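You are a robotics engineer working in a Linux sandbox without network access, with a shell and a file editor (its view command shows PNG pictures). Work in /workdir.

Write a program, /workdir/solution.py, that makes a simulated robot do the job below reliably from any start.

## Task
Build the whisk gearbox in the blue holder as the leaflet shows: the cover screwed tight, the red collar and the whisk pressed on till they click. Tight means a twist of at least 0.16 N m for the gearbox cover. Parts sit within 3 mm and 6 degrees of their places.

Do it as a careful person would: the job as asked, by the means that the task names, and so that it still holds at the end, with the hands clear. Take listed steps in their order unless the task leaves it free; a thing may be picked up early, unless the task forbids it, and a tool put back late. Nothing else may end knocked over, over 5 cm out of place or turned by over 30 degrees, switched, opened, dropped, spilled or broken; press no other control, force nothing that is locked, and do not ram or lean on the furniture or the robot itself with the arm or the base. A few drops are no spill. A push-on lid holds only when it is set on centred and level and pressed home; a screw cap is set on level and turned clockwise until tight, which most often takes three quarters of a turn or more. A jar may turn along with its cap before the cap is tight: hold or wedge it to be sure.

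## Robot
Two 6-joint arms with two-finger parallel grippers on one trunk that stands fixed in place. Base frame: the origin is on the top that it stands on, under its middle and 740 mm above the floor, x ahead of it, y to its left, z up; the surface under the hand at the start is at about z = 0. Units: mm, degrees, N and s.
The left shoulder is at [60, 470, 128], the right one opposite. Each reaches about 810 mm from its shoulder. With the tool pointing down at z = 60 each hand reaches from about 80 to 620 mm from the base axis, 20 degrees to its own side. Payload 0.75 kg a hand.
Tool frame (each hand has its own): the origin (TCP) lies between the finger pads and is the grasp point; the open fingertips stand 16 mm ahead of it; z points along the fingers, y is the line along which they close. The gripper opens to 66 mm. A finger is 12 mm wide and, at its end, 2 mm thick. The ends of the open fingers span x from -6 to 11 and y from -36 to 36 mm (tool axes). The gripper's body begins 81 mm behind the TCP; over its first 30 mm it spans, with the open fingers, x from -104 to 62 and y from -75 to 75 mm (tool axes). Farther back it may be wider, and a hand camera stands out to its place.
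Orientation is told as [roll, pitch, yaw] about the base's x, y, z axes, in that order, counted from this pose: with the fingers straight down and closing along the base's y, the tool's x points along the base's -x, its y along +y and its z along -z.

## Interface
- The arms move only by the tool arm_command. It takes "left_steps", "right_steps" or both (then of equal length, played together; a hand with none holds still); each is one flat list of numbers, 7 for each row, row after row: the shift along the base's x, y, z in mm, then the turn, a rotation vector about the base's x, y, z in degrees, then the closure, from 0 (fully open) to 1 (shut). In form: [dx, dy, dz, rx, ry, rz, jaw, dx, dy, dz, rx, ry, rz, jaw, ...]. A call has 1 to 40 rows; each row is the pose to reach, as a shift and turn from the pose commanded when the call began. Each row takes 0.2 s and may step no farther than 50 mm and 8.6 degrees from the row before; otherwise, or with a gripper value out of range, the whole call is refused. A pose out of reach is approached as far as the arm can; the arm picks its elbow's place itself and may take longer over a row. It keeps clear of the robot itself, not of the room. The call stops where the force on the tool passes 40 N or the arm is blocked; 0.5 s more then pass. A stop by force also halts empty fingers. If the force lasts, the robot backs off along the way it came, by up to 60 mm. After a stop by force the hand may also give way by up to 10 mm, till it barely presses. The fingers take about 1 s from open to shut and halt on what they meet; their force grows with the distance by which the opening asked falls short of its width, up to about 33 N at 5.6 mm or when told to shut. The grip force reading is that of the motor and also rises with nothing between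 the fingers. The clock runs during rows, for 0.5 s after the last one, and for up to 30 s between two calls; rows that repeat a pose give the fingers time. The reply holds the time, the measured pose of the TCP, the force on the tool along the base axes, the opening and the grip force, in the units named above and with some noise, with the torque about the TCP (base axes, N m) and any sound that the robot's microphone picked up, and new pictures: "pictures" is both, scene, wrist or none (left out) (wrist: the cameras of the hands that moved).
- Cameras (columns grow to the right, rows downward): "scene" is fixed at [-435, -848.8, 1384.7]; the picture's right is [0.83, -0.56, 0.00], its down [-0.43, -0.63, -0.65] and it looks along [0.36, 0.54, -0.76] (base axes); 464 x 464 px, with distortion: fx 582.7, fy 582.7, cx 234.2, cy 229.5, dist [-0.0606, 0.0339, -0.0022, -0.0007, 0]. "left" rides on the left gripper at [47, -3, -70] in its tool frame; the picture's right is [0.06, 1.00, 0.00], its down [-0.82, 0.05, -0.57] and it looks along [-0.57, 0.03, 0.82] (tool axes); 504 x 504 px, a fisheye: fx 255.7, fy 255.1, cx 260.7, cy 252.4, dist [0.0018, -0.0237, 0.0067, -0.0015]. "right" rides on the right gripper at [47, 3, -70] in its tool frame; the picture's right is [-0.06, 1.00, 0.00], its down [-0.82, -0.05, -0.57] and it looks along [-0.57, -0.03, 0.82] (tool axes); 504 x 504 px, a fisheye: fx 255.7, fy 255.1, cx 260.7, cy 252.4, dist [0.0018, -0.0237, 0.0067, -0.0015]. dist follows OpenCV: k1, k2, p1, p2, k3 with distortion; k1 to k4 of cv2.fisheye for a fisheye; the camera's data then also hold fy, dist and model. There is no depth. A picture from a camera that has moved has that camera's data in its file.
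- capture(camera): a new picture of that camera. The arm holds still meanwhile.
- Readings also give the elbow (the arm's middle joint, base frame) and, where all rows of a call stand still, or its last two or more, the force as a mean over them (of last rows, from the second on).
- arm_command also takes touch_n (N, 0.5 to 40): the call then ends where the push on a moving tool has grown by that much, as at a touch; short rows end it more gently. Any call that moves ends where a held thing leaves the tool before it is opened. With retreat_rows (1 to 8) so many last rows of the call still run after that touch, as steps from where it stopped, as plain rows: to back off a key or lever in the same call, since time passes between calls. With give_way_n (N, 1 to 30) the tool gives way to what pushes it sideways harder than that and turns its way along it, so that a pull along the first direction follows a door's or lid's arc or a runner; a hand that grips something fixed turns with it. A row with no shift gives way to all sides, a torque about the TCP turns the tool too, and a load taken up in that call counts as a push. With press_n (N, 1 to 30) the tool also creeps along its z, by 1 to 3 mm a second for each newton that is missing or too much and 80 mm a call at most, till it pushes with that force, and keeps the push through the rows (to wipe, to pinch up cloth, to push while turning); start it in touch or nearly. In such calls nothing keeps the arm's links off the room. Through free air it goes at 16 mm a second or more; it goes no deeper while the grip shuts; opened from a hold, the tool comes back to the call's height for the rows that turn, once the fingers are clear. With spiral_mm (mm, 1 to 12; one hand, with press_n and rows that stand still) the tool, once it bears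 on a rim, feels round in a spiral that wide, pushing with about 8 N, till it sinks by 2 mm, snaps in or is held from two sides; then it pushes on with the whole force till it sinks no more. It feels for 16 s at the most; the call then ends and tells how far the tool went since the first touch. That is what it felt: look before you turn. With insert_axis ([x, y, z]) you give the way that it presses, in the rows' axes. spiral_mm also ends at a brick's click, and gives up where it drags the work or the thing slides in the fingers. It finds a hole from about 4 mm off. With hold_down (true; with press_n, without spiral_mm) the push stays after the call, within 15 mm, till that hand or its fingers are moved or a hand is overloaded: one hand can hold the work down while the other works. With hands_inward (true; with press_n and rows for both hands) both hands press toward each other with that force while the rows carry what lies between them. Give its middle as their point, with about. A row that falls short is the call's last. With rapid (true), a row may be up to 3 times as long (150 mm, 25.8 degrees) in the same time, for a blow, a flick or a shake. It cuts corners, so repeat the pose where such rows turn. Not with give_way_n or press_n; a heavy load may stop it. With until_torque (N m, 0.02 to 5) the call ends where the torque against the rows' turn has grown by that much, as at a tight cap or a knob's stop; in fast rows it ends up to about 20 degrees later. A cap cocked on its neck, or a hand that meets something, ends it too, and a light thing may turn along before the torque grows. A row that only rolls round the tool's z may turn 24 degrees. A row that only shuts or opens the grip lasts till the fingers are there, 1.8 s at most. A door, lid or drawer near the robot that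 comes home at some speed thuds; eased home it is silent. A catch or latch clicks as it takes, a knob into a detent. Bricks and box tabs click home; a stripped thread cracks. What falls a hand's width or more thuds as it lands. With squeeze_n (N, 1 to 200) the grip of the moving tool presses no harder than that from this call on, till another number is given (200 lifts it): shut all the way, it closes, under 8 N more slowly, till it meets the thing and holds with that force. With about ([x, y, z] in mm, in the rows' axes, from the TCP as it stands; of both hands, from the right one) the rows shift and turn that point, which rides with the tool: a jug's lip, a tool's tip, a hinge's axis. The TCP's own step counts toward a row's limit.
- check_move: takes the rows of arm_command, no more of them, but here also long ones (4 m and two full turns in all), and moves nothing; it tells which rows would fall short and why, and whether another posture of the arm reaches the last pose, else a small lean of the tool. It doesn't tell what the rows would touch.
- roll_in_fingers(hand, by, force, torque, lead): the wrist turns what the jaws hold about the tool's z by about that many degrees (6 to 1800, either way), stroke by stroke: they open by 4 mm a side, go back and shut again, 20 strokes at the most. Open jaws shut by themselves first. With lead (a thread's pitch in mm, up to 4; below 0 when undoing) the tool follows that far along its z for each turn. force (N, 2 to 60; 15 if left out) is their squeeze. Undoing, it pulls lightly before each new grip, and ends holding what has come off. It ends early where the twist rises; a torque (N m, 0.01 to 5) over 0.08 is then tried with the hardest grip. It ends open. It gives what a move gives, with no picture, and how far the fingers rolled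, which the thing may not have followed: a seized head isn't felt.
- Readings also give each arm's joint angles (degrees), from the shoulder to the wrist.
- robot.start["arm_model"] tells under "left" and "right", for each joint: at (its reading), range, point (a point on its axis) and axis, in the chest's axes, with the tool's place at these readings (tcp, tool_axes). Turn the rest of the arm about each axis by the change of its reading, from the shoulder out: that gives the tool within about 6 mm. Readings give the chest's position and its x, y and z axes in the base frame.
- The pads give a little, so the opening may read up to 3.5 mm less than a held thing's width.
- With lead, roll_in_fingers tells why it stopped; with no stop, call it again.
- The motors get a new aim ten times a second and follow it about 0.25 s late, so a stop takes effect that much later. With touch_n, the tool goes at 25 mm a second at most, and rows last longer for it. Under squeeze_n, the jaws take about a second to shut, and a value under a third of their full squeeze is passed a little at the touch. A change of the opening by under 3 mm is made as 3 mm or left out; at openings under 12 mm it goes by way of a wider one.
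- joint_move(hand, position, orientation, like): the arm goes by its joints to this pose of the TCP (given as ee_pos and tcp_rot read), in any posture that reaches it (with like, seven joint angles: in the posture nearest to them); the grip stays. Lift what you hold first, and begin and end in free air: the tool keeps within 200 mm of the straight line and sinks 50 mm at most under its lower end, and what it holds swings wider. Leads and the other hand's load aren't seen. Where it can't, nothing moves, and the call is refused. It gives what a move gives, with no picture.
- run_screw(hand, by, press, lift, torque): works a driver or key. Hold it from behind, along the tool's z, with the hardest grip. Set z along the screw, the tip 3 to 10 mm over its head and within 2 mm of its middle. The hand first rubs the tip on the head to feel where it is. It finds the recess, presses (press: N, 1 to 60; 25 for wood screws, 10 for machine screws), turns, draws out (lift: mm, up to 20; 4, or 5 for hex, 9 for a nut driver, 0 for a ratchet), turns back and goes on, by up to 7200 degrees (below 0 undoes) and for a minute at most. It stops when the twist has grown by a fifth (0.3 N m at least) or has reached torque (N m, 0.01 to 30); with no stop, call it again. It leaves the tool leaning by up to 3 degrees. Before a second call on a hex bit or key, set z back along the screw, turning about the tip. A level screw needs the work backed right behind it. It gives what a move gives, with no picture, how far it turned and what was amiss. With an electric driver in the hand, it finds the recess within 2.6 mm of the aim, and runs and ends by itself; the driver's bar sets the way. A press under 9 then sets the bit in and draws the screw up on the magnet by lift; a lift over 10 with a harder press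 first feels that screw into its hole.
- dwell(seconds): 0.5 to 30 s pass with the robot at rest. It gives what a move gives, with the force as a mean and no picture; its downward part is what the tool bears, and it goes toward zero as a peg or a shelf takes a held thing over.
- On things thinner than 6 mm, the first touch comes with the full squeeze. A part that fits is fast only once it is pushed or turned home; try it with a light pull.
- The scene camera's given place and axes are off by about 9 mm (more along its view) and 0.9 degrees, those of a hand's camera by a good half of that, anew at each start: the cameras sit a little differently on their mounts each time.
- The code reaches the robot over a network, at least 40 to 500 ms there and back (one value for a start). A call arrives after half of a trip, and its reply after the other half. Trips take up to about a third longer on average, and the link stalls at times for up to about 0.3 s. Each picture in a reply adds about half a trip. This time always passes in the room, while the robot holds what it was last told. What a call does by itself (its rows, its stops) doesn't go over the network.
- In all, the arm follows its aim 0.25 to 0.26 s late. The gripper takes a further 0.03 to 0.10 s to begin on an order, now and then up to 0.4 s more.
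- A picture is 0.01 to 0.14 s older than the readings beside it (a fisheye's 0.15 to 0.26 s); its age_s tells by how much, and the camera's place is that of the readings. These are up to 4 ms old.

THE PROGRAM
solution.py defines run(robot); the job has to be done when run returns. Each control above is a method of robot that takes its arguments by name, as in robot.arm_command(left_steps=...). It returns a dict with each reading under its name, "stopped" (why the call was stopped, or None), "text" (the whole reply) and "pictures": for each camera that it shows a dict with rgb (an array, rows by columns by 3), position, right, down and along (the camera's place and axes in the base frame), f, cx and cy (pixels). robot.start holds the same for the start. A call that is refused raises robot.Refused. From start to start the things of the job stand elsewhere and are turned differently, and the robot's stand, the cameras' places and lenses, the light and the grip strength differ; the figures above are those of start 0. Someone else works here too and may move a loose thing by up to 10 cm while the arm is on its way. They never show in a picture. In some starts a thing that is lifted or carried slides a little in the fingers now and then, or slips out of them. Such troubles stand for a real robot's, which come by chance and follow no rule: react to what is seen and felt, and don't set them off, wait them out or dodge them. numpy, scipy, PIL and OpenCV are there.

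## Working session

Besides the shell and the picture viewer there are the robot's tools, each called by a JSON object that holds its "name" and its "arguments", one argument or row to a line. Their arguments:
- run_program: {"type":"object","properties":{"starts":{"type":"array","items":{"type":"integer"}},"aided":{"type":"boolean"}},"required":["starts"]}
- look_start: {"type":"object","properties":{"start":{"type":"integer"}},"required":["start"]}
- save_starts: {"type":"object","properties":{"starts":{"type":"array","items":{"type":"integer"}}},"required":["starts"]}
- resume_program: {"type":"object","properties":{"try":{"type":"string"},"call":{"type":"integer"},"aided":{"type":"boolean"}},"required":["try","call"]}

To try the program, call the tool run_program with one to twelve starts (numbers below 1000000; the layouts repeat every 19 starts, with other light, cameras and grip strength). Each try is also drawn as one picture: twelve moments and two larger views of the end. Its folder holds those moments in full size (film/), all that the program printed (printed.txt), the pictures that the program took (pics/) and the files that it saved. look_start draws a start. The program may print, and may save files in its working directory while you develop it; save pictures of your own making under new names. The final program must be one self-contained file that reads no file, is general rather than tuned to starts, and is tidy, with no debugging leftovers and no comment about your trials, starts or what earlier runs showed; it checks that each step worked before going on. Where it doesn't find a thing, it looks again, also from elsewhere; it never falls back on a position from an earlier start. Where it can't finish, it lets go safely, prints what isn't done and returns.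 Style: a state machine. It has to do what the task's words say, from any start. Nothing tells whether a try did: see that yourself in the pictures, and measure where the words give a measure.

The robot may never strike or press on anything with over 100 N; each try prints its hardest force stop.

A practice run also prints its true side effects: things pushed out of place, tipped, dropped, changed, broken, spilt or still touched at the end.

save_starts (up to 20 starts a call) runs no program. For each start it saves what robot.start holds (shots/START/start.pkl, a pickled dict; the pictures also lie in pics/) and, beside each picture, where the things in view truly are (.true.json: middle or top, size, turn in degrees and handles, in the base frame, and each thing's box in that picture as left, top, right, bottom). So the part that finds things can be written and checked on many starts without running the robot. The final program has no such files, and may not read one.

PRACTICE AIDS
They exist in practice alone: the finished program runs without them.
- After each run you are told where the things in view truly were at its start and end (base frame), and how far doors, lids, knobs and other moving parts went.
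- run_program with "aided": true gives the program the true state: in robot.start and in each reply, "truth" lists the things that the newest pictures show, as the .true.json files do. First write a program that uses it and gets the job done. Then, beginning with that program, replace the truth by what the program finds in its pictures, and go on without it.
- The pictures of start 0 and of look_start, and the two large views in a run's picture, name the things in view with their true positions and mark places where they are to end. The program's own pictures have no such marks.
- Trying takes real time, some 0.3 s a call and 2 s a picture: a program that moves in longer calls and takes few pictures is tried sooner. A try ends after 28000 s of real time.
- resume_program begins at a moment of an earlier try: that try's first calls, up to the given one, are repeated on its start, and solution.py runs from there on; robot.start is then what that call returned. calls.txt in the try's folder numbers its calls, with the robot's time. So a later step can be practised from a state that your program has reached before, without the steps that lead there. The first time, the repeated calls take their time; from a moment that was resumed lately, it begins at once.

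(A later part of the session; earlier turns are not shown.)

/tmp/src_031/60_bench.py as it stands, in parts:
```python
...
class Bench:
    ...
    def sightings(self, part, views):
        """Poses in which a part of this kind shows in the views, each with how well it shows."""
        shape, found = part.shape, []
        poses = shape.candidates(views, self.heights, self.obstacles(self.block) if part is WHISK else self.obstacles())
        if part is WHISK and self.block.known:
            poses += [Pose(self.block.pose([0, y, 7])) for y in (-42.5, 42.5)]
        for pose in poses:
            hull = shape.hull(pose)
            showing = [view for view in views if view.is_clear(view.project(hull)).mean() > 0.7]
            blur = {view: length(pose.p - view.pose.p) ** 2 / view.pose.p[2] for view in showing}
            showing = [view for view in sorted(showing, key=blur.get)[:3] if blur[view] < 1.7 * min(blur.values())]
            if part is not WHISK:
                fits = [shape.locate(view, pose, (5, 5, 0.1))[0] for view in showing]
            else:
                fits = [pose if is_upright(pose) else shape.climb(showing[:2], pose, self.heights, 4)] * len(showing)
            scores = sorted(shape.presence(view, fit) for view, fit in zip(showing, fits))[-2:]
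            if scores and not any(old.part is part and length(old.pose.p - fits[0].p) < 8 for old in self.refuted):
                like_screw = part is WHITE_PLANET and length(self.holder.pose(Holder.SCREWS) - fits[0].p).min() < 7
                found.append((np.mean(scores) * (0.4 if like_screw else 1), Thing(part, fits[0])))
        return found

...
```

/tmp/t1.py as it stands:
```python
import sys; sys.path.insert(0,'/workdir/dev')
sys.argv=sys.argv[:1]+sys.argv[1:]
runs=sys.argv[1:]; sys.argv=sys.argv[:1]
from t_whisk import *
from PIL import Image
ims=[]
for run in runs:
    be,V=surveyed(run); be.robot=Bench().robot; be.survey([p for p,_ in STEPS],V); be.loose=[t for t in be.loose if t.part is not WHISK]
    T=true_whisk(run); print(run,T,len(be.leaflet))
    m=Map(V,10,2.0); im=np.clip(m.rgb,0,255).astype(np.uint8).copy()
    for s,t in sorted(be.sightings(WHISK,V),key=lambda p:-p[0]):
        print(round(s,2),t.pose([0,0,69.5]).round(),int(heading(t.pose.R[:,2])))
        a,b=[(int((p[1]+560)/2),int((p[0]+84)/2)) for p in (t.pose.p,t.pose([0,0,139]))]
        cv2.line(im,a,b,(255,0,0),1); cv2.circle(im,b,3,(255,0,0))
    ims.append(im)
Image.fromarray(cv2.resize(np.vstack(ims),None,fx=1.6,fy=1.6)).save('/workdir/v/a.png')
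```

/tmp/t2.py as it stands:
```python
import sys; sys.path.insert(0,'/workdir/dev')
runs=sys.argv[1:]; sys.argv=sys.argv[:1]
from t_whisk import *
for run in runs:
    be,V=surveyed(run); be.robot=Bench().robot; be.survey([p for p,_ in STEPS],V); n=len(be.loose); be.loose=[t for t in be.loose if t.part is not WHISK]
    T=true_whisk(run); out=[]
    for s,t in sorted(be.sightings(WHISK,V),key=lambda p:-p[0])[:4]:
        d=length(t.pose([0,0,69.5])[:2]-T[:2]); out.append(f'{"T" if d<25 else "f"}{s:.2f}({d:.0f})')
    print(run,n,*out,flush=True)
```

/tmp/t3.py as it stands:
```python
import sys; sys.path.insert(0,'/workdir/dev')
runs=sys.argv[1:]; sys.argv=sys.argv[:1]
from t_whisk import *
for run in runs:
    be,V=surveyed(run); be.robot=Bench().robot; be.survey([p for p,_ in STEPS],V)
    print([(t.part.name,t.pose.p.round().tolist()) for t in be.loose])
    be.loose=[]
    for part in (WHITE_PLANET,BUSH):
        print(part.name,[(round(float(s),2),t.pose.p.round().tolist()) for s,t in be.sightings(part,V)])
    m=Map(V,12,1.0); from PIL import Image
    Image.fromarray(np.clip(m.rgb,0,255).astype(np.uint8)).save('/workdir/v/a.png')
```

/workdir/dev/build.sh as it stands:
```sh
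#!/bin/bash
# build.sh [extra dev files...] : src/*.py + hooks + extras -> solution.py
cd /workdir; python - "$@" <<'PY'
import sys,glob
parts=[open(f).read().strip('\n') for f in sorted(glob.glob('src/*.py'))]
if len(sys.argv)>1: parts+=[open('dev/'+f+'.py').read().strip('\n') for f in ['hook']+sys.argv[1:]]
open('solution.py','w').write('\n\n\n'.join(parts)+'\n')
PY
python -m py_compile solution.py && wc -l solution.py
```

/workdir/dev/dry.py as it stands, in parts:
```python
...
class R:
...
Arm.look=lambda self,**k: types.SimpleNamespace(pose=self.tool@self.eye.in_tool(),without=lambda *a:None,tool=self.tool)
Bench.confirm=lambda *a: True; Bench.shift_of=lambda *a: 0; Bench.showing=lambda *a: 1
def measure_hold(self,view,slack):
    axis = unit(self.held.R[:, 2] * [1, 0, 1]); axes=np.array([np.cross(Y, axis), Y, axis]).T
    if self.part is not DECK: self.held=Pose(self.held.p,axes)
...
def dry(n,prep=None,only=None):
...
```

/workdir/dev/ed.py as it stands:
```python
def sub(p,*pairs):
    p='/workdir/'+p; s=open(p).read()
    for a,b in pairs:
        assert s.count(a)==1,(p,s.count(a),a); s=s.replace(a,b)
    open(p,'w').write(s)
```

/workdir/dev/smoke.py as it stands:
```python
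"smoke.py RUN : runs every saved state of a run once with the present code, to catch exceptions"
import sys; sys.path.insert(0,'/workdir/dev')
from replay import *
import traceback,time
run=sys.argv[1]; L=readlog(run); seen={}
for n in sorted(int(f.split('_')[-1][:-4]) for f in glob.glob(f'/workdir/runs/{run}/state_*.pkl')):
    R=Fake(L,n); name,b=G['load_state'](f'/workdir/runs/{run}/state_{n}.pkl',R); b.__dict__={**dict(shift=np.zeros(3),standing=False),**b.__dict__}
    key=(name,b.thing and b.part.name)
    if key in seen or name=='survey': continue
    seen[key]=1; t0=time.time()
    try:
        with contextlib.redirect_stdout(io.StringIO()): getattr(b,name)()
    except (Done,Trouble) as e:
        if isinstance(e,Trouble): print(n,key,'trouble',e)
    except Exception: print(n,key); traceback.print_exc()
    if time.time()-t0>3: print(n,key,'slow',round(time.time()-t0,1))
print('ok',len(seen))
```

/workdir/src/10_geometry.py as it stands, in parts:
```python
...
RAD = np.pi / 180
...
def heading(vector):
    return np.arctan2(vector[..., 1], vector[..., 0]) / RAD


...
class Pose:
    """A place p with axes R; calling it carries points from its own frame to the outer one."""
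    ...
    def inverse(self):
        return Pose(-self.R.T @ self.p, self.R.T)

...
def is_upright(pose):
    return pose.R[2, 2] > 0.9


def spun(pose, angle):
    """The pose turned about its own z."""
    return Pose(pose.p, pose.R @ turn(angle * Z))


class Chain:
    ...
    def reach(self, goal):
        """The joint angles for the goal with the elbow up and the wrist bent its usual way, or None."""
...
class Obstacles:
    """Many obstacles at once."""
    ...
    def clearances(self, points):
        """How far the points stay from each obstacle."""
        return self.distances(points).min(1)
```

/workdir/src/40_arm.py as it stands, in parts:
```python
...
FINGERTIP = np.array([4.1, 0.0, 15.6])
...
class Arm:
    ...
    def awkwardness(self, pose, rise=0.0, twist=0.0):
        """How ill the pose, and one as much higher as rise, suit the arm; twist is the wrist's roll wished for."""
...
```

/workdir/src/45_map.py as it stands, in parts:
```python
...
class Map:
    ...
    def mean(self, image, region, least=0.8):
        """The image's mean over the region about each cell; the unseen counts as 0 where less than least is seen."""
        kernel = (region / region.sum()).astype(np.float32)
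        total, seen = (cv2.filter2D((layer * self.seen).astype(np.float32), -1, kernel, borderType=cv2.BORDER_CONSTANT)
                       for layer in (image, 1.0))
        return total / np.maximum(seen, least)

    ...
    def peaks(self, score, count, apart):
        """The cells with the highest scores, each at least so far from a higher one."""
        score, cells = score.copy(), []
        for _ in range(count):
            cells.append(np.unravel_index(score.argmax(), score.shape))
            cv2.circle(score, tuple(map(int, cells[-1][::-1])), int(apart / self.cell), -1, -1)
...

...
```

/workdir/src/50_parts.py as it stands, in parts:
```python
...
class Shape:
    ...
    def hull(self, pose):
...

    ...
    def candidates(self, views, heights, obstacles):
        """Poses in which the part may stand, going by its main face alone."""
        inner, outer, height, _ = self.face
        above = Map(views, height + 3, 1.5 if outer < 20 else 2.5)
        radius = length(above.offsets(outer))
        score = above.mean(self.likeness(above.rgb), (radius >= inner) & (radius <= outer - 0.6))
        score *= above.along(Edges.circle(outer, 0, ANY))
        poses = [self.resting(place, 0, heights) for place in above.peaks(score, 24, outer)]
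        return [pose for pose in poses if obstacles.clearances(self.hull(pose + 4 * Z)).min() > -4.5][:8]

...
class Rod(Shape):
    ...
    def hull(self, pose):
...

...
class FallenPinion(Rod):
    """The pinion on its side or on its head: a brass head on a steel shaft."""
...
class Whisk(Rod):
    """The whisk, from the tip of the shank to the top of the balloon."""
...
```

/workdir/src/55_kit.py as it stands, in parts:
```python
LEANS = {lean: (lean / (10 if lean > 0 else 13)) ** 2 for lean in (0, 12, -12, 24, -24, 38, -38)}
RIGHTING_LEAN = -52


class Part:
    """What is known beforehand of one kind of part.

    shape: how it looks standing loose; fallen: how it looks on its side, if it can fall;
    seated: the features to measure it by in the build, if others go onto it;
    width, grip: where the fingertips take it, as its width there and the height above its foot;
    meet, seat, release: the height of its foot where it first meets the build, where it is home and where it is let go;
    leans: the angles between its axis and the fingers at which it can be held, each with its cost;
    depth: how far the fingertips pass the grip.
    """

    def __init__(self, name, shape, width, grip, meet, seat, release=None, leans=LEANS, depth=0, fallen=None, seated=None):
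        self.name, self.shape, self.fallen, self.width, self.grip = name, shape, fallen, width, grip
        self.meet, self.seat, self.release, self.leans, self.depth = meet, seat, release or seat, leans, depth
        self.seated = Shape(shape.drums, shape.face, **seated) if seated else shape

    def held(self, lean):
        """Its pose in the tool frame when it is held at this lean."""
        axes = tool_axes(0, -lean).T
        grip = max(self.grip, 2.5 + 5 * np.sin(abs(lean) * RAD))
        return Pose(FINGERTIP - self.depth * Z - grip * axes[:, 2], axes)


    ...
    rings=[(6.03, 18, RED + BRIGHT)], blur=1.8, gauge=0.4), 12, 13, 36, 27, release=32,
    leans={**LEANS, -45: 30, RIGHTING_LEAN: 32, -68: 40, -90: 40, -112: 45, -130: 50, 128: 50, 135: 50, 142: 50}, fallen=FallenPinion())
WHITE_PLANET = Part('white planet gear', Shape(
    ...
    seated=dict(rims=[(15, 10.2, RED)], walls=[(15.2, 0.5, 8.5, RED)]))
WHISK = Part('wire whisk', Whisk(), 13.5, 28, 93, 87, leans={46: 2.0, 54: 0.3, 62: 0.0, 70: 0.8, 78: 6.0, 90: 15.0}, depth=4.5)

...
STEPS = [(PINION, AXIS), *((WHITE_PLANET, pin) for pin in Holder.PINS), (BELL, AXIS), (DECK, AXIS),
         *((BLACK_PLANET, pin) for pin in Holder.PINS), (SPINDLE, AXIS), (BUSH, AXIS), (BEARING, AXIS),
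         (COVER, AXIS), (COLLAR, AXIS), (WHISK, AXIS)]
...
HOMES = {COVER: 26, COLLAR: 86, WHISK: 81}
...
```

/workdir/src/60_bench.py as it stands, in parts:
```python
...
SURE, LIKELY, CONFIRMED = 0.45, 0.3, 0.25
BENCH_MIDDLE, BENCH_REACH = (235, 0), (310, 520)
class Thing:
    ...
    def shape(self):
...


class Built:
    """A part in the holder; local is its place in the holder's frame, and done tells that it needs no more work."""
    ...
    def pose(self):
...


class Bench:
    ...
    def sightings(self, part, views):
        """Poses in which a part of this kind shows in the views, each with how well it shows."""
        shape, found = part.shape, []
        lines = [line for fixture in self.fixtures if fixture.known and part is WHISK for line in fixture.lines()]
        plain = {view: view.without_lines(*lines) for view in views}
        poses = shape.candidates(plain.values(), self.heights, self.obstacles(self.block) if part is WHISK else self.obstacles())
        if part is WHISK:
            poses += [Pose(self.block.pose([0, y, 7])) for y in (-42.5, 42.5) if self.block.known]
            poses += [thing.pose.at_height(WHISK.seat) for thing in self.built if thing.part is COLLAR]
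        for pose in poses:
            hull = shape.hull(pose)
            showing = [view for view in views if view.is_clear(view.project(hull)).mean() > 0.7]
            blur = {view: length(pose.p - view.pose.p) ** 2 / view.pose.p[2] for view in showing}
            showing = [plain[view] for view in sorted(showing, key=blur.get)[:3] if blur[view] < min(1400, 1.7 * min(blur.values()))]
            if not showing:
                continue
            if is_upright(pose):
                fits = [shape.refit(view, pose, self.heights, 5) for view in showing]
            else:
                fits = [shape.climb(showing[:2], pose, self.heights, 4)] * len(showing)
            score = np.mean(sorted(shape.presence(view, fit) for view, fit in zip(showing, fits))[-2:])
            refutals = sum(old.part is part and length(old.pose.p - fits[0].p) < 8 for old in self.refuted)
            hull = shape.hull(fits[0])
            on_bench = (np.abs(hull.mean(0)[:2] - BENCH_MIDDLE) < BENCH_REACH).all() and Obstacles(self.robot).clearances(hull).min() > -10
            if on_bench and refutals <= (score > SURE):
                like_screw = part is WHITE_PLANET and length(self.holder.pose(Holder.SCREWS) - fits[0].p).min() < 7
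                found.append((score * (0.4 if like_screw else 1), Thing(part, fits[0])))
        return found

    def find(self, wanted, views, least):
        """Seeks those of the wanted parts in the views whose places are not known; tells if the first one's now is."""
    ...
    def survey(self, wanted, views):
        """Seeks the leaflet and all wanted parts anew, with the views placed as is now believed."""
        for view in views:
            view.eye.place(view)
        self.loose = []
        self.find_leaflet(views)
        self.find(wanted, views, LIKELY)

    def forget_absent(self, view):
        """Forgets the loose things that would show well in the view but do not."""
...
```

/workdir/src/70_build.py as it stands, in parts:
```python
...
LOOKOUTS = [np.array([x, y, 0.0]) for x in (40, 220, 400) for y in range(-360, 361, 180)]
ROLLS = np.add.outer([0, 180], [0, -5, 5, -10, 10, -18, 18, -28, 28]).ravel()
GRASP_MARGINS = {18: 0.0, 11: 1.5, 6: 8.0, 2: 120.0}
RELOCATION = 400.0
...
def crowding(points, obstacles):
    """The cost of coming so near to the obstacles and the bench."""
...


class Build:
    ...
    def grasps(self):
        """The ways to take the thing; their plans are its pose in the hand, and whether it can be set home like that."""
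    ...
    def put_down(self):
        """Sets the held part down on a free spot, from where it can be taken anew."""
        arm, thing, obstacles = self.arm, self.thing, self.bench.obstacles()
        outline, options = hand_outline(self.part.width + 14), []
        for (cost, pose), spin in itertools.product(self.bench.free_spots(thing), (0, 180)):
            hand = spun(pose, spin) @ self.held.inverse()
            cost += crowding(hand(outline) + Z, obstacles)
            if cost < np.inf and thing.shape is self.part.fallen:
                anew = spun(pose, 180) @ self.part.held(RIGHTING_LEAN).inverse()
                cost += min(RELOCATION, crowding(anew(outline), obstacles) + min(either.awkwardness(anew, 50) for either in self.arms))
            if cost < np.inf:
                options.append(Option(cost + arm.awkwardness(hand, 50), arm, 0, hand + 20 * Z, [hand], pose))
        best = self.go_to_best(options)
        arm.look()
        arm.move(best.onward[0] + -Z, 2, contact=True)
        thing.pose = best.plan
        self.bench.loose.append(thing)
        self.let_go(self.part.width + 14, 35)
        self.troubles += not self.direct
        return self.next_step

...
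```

View /workdir/v/a.png

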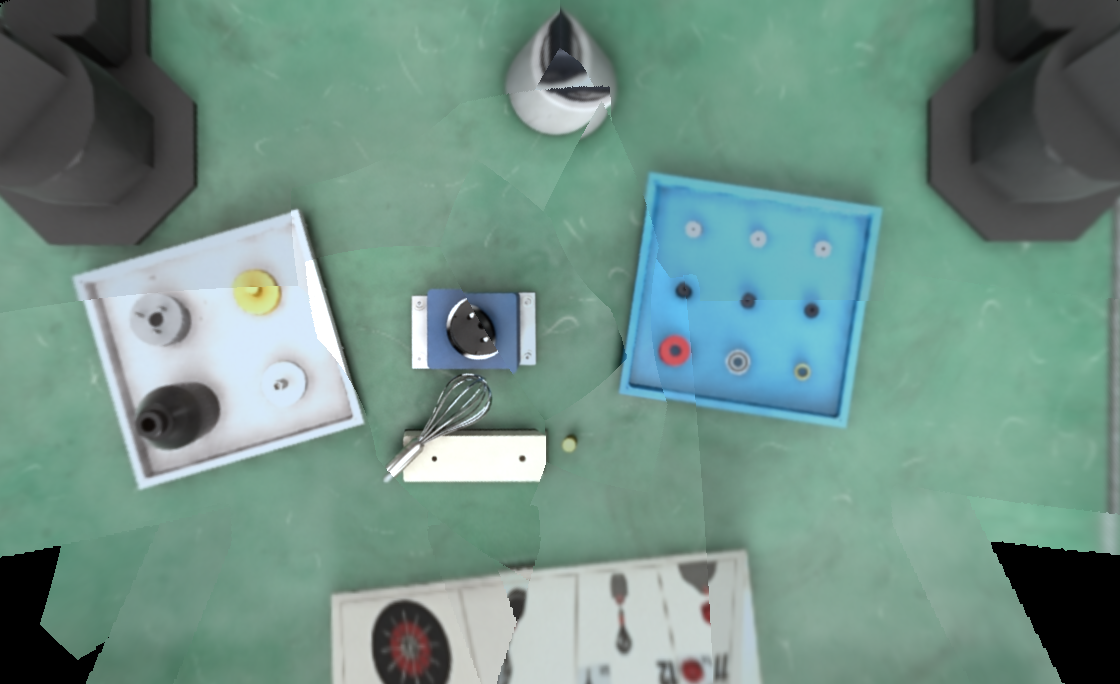

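```bash
cd /workdir; cat > /tmp/e1.py <<'EOF'
import sys; sys.path.insert(0,'/workdir/dev')
from ed import sub
sub('src/60_bench.py',
('''        self.find(wanted, views, LIKELY)

    def forget''','''        for least in (SURE, LIKELY):
            self.find(wanted, views, least)

    def forget'''))
sub('src/50_parts.py',
('''above.peaks(score, 24, outer)]''','''above.peaks(score, 36, outer)]'''),
('''.min() > -4.5][:8]''','''.min() > -4.5][:12 if outer < 10 else 8]'''))
EOF
python /tmp/e1.py; python /tmp/t3.py 037_start111 | head -1; python /tmp/t1.py 037_start106
```

```text
[('gearbox cover', [327.0, -372.0, 4.0]), ('black planet gear', [205.0, 124.0, 4.0]), ('nose collar', [266.0, 114.0, 4.0]), ('yellow bell gear', [207.0, -303.0, 4.0]), ('black planet gear', [226.0, 251.0, 4.0]), ('black planet gear', [216.0, 187.0, 4.0]), ('white planet gear', [145.0, 133.0, 4.0]), ('white planet gear', [164.0, 263.0, 4.0]), ('pin deck', [236.0, -399.0, 4.0]), ('white planet gear', [155.0, 198.0, 4.0]), ('brass pinion', [358.0, 10.0, 0.0]), ('spindle bearing', [278.0, 177.0, 4.0]), ('wire whisk', [389.0, -177.0, 28.0]), ('spindle gear', [299.0, -275.0, 4.0])]
037_start106 [331. -32.  77.] 1
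0.36 [454.  10.  15.] 101
0.35 [454.  39.  15.] -100
0.35 [321. -33.  77.] 0
0.16 [315. -72.  32.] -83
0.12 [246. 142.  29.] 0
0.11 [272. 138.  21.] -5
0.1 [ 317. -162.   22.] 90
0.09 [334.  48.  77.] 0
0.07 [299. 144.  26.] -168
0.06 [310. 130.  23.] -144
```

View /workdir/v/a.png

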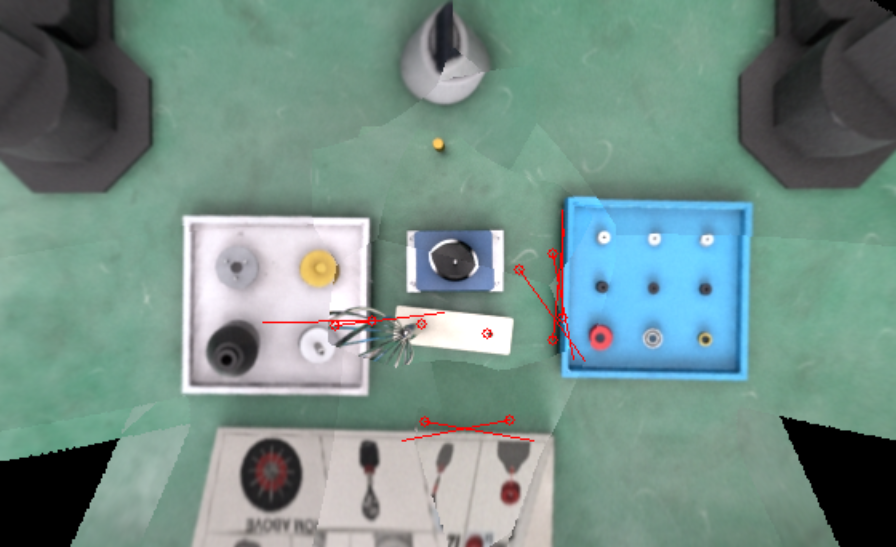

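```bash
cd /workdir; cat > /tmp/e1.py <<'EOF'
import sys; sys.path.insert(0,'/workdir/dev')
from ed import sub
sub('src/60_bench.py',
('''            showing = [plain[view] for view in sorted(showing, key=blur.get)[:3] if''','''            showing = [view for view in sorted(showing, key=blur.get)[:3] if'''),
('''            else:
                fits = [shape.climb''','''            else:
                showing = [plain[view] for view in showing]
                fits = [shape.climb'''),
('''            on_bench = (np.abs(hull.mean(0)[:2] - BENCH_MIDDLE) < BENCH_REACH).all() and Obstacles(self.robot).clearances(hull).min() > -10
            if on_bench and refutals''','''            on_bench = (np.abs(hull.mean(0)[:2] - BENCH_MIDDLE) < BENCH_REACH).all()
            if on_bench and Obstacles(self.robot + self.leaflet).clearances(hull).min() > -10 and refutals'''))
EOF
python /tmp/e1.py; python /tmp/t2.py 037_start106 037_start110; python dev/dry.py 037_start103 2>&1 | tail -5
```

```text
037_start106 15 T0.44(10) f0.35(142) f0.16(43) f0.12(194)
037_start110 15 T0.49(1) T0.47(1) T0.32(13) T0.31(14)
  File "/workdir/src/70_build.py", line 235, in grasp
    self.measure_hold(arm.look(), anew=True)
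    ~~~~~~~~~~~~~~~~~^^^^^^^^^^^^^^^^^^^^^^^
TypeError: measure_hold() got an unexpected keyword argument 'anew'
```

```bash
cd /workdir; sed -i 's/def measure_hold(self,view,slack):/def measure_hold(self,view,anew=False):/' dev/dry.py; python dev/dry.py 037_start103 032_start8 2>&1 | tail -8
```

```text
Trouble: no hand can take the wire whisk
037_start103  brpi:r36/38° whpl:r21/12° whpl:l19/12° whpl:l30/12° yebe:r6 pide:r5 blpl:r26/12° blpl:l23/12° blpl:l36/12° spge:r8 brbu:l23/12° spbe:l8/12° geco:r4 reach_cover:r7/0° noco:l9/12° reach_top:r2/0°[approach: no hand can take the wire whisk] wiwh:r2/m4SEARCH wire whisk | j4 [33, 34] 45s
Trouble: no hand can take the wire whisk
032_start8  brpi:r37/38° whpl:r21/12° whpl:l19/12° whpl:l30/12° yebe:r6 pide:r5 blpl:r25/12° blpl:l23/12° blpl:l36/12° spge:r8 brbu:l23/12° spbe:l8/12° geco:r4 reach_cover:r7/0° noco:l9/12° reach_top:r2/0°[approach: no hand can take the wire whisk] wiwh:r2/m4SEARCH wire whisk | j4 [33, 34] 44s
```

```bash
cd /workdir; cat > /tmp/e1.py <<'EOF'
import sys; sys.path.insert(0,'/workdir/dev')
from ed import sub
sub('src/55_kit.py',
('''RIGHTING_LEAN = -52
''',''''''),
('''    depth: how far the fingertips pass the grip.
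    """

    def __init__(self, name, shape, width, grip, meet, seat, release=None, leans=LEANS, depth=0, fallen=None, seated=None):
        self.name, self.shape, self.fallen, self.width, self.grip = name, shape, fallen, width, grip
''','''    depth: how far the fingertips pass the grip; shallow: grip and depth at leans from 90 degrees on, if they differ;
    righting: the lean at which it is best taken when it lies.
    """

    def __init__(self, name, shape, width, grip, meet, seat, release=None, leans=LEANS, depth=0,
                 shallow=None, righting=None, fallen=None, seated=None):
        self.name, self.shape, self.fallen, self.width, self.grip = name, shape, fallen, width, grip
        self.shallow, self.righting = shallow, righting
'''),
('''        grip = max(self.grip, 2.5 + 5 * np.sin(abs(lean) * RAD))
        return Pose(FINGERTIP - self.depth * Z - grip * axes[:, 2], axes)''',
'''        grip, depth = self.shallow if self.shallow and lean >= 90 else (self.grip, self.depth)
        return Pose(FINGERTIP - depth * Z - max(grip, 2.5 + 5 * np.sin(abs(lean) * RAD)) * axes[:, 2], axes)'''),
('''-45: 30, RIGHTING_LEAN: 32, -68: 40, -90: 40, -112: 45, -130: 50, 128: 50, 135: 50, 142: 50}, fallen=FallenPinion())''',
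'''-45: 30, -52: 32, -68: 40, -90: 40, -112: 45, -130: 50, 128: 50, 135: 50, 142: 50},
    righting=-52, fallen=FallenPinion())'''),
('''WHISK = Part('wire whisk', Whisk(), 13.5, 28, 93, 87, leans={46: 2.0, 54: 0.3, 62: 0.0, 70: 0.8, 78: 6.0, 90: 15.0}, depth=4.5)''',
'''WHISK = Part('wire whisk', Whisk(), 13.5, 28, 93, 87, depth=4.5, shallow=(43, 2.8), righting=62,
             leans={46: 2.0, 54: 0.3, 62: 0.0, 70: 0.8, 78: 6.0, 86: 15.0, 92: 40.0, 103: 40.0, 114: 42.0, 125: 45.0})'''))
sub('src/70_build.py',
('[0, -5, 5, -10, 10, -18, 18, -28, 28]','[0, -5, 5, -10, 10, -17, 17, -24, 24, -30, 30, -36, 36]'),
('''            if cost < np.inf and thing.shape is self.part.fallen:
                anew = spun(pose, 180) @ self.part.held(RIGHTING_LEAN).inverse()
                cost += min(RELOCATION, crowding(anew(outline), obstacles) + min(either.awkwardness(anew, 50) for either in self.arms))
''','''            if cost < np.inf and not is_upright(pose):
                anew = min((spun(pose, spin) @ self.part.held(self.part.righting).inverse() for spin in (0, 180)), key=lambda hand: hand.R[2, 2])
                cost += min(RELOCATION, crowding(anew(outline), obstacles) + min(either.awkwardness(anew, 50) for either in self.arms))
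'''))
EOF
python /tmp/e1.py; cat > /tmp/t4.py <<'EOF'
import sys; sys.path.insert(0,'/workdir/dev')
runs=sys.argv[1:]; sys.argv=sys.argv[:1]
from dry import *
import dry as D
def prep(b):
    be=b.bench
    for part,place in STEPS[:-1]:
        t=Built(part,be.holder,Pose(place+HOMES.get(part,part.seat)*Z)); t.done=True; be.built.append(t)
    be.loose=[t for t in be.loose if t.part is WHISK]
    b.thing=be.loose[0]; print(b.thing.pose.p,heading(b.thing.pose.R[:,2]))
    for o in sorted(b.grasps(),key=lambda o:o.cost)[:4]:
        g=o.onward[0]; print(o.arm.side,round(o.cost,1),o.opening,'roll',round(np.degrees(np.arcsin(g.R[2,1]))),'lean',round(np.degrees(np.arccos(-o.plan[0].R[2,2]))),o.plan[1],o.arm.chain.reach(g))
for r in runs: dry(r,prep)
EOF
python /tmp/t4.py 037_start103 032_start8 037_start111
```

```text
[   5. -269.    5.] 77.98561151079136
right 99.3 19.5 roll 30 lean 92 True [ 75.  -8. 151.  52.  40. -47.]
right 127.8 19.5 roll 30 lean 103 True [ 75. -12. 159.  72.  32. -65.]
right 153.1 19.5 roll 36 lean 92 True [ 70.  -4. 151.  58.  45. -57.]
right 227.7 19.5 roll 36 lean 103 True [ 68.  -8. 159.  77.  40. -75.]Traceback (most recent call last):
  File "/tmp/t4.py", line 13, in <module>
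    for r in runs: dry(r,prep)
                   ~~~^^^^^^^^
  File "/workdir/dev/dry.py", line 54, in dry
    try: state=state()
               ~~~~~^^
  File "/workdir/src/70_build.py", line 435, in reach_top
    crown = thing.shape.crown(view, thing.pose) if thing.part is WHISK else None
            ~~~~~~~~~~~~~~~~~^^^^^^^^^^^^^^^^^^
  File "trace", line 39, in spied
  File "/workdir/src/50_parts.py", line 313, in crown
    scores = view.alignment(self.star.placed(pose), offsets)
             ^^^^^^^^^^^^^^
AttributeError: 'types.SimpleNamespace' object has no attribute 'alignment'
```

```bash
cd /workdir; sed -i 's/^Bench.confirm=lambda/Whisk.crown=lambda *a: None\nBench.confirm=lambda/' dev/dry.py; python /tmp/t4.py 037_start103 037_start111 037_start106 2>&1 | tail -20; dev/build.sh trace y1; python dev/smoke.py 037_start104 2>&1 | tail -5
```

```text
right 99.3 19.5 roll 30 lean 92 True [ 75.  -8. 151.  52.  40. -47.]
right 127.8 19.5 roll 30 lean 103 True [ 75. -12. 159.  72.  32. -65.]
right 153.1 19.5 roll 36 lean 92 True [ 70.  -4. 151.  58.  45. -57.]
right 227.7 19.5 roll 36 lean 103 True [ 68.  -8. 159.  77.  40. -75.]
The gearbox is built.
037_start103  wiwh:r99/32°/m6 carry:r5/92° reach_top:r0/0° | j4 [84, 40] 7s
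[ 389. -177.   28.] 134.01438848920867
right 30.4 31.5 roll 0 lean 86 True [ 50.  24.  94.  -9.  63. -80.]
right 36.8 31.5 roll -5 lean 86 True [ 50.  21.  99. -10.  56. -79.]
right 38.6 24.5 roll 5 lean 86 True [ 49.  28.  89.  -8.  70. -82.]
right 44.4 31.5 roll -10 lean 86 True [ 50.  19. 104. -12.  49. -77.]
The gearbox is built.
037_start111  wiwh:r30/8° carry:r6/86° reach_top:r0/0° | j4 [84, 63] 7s
[321. -33.   7.] 0.0
left 7.8 31.5 roll 0 lean 54 True [  45.   49.   64.   56.   76. -109.]
right 8.0 31.5 roll 0 lean 54 True [  46.   23.  115.   92.   34. -123.]
right 8.2 31.5 roll 0 lean 54 True [  42.   27.  106.   76.   48. -119.]
left 8.3 31.5 roll 0 lean 54 True [  46.   41.   81.   63.   60. -109.]
The gearbox is built.
037_start106  wiwh:l8/54° carry:l4/54° reach_top:l1/12° | j4 [42, 84] 7s
2190 solution.py
187 ('release', 'brass bush') trouble the fingers do not open
203 ('release', 'spindle bearing') trouble the fingers do not open
228 ('screw', 'gearbox cover') trouble the fingers miss the cover
276 ('release', 'nose collar') trouble the fingers do not open
ok 85
```

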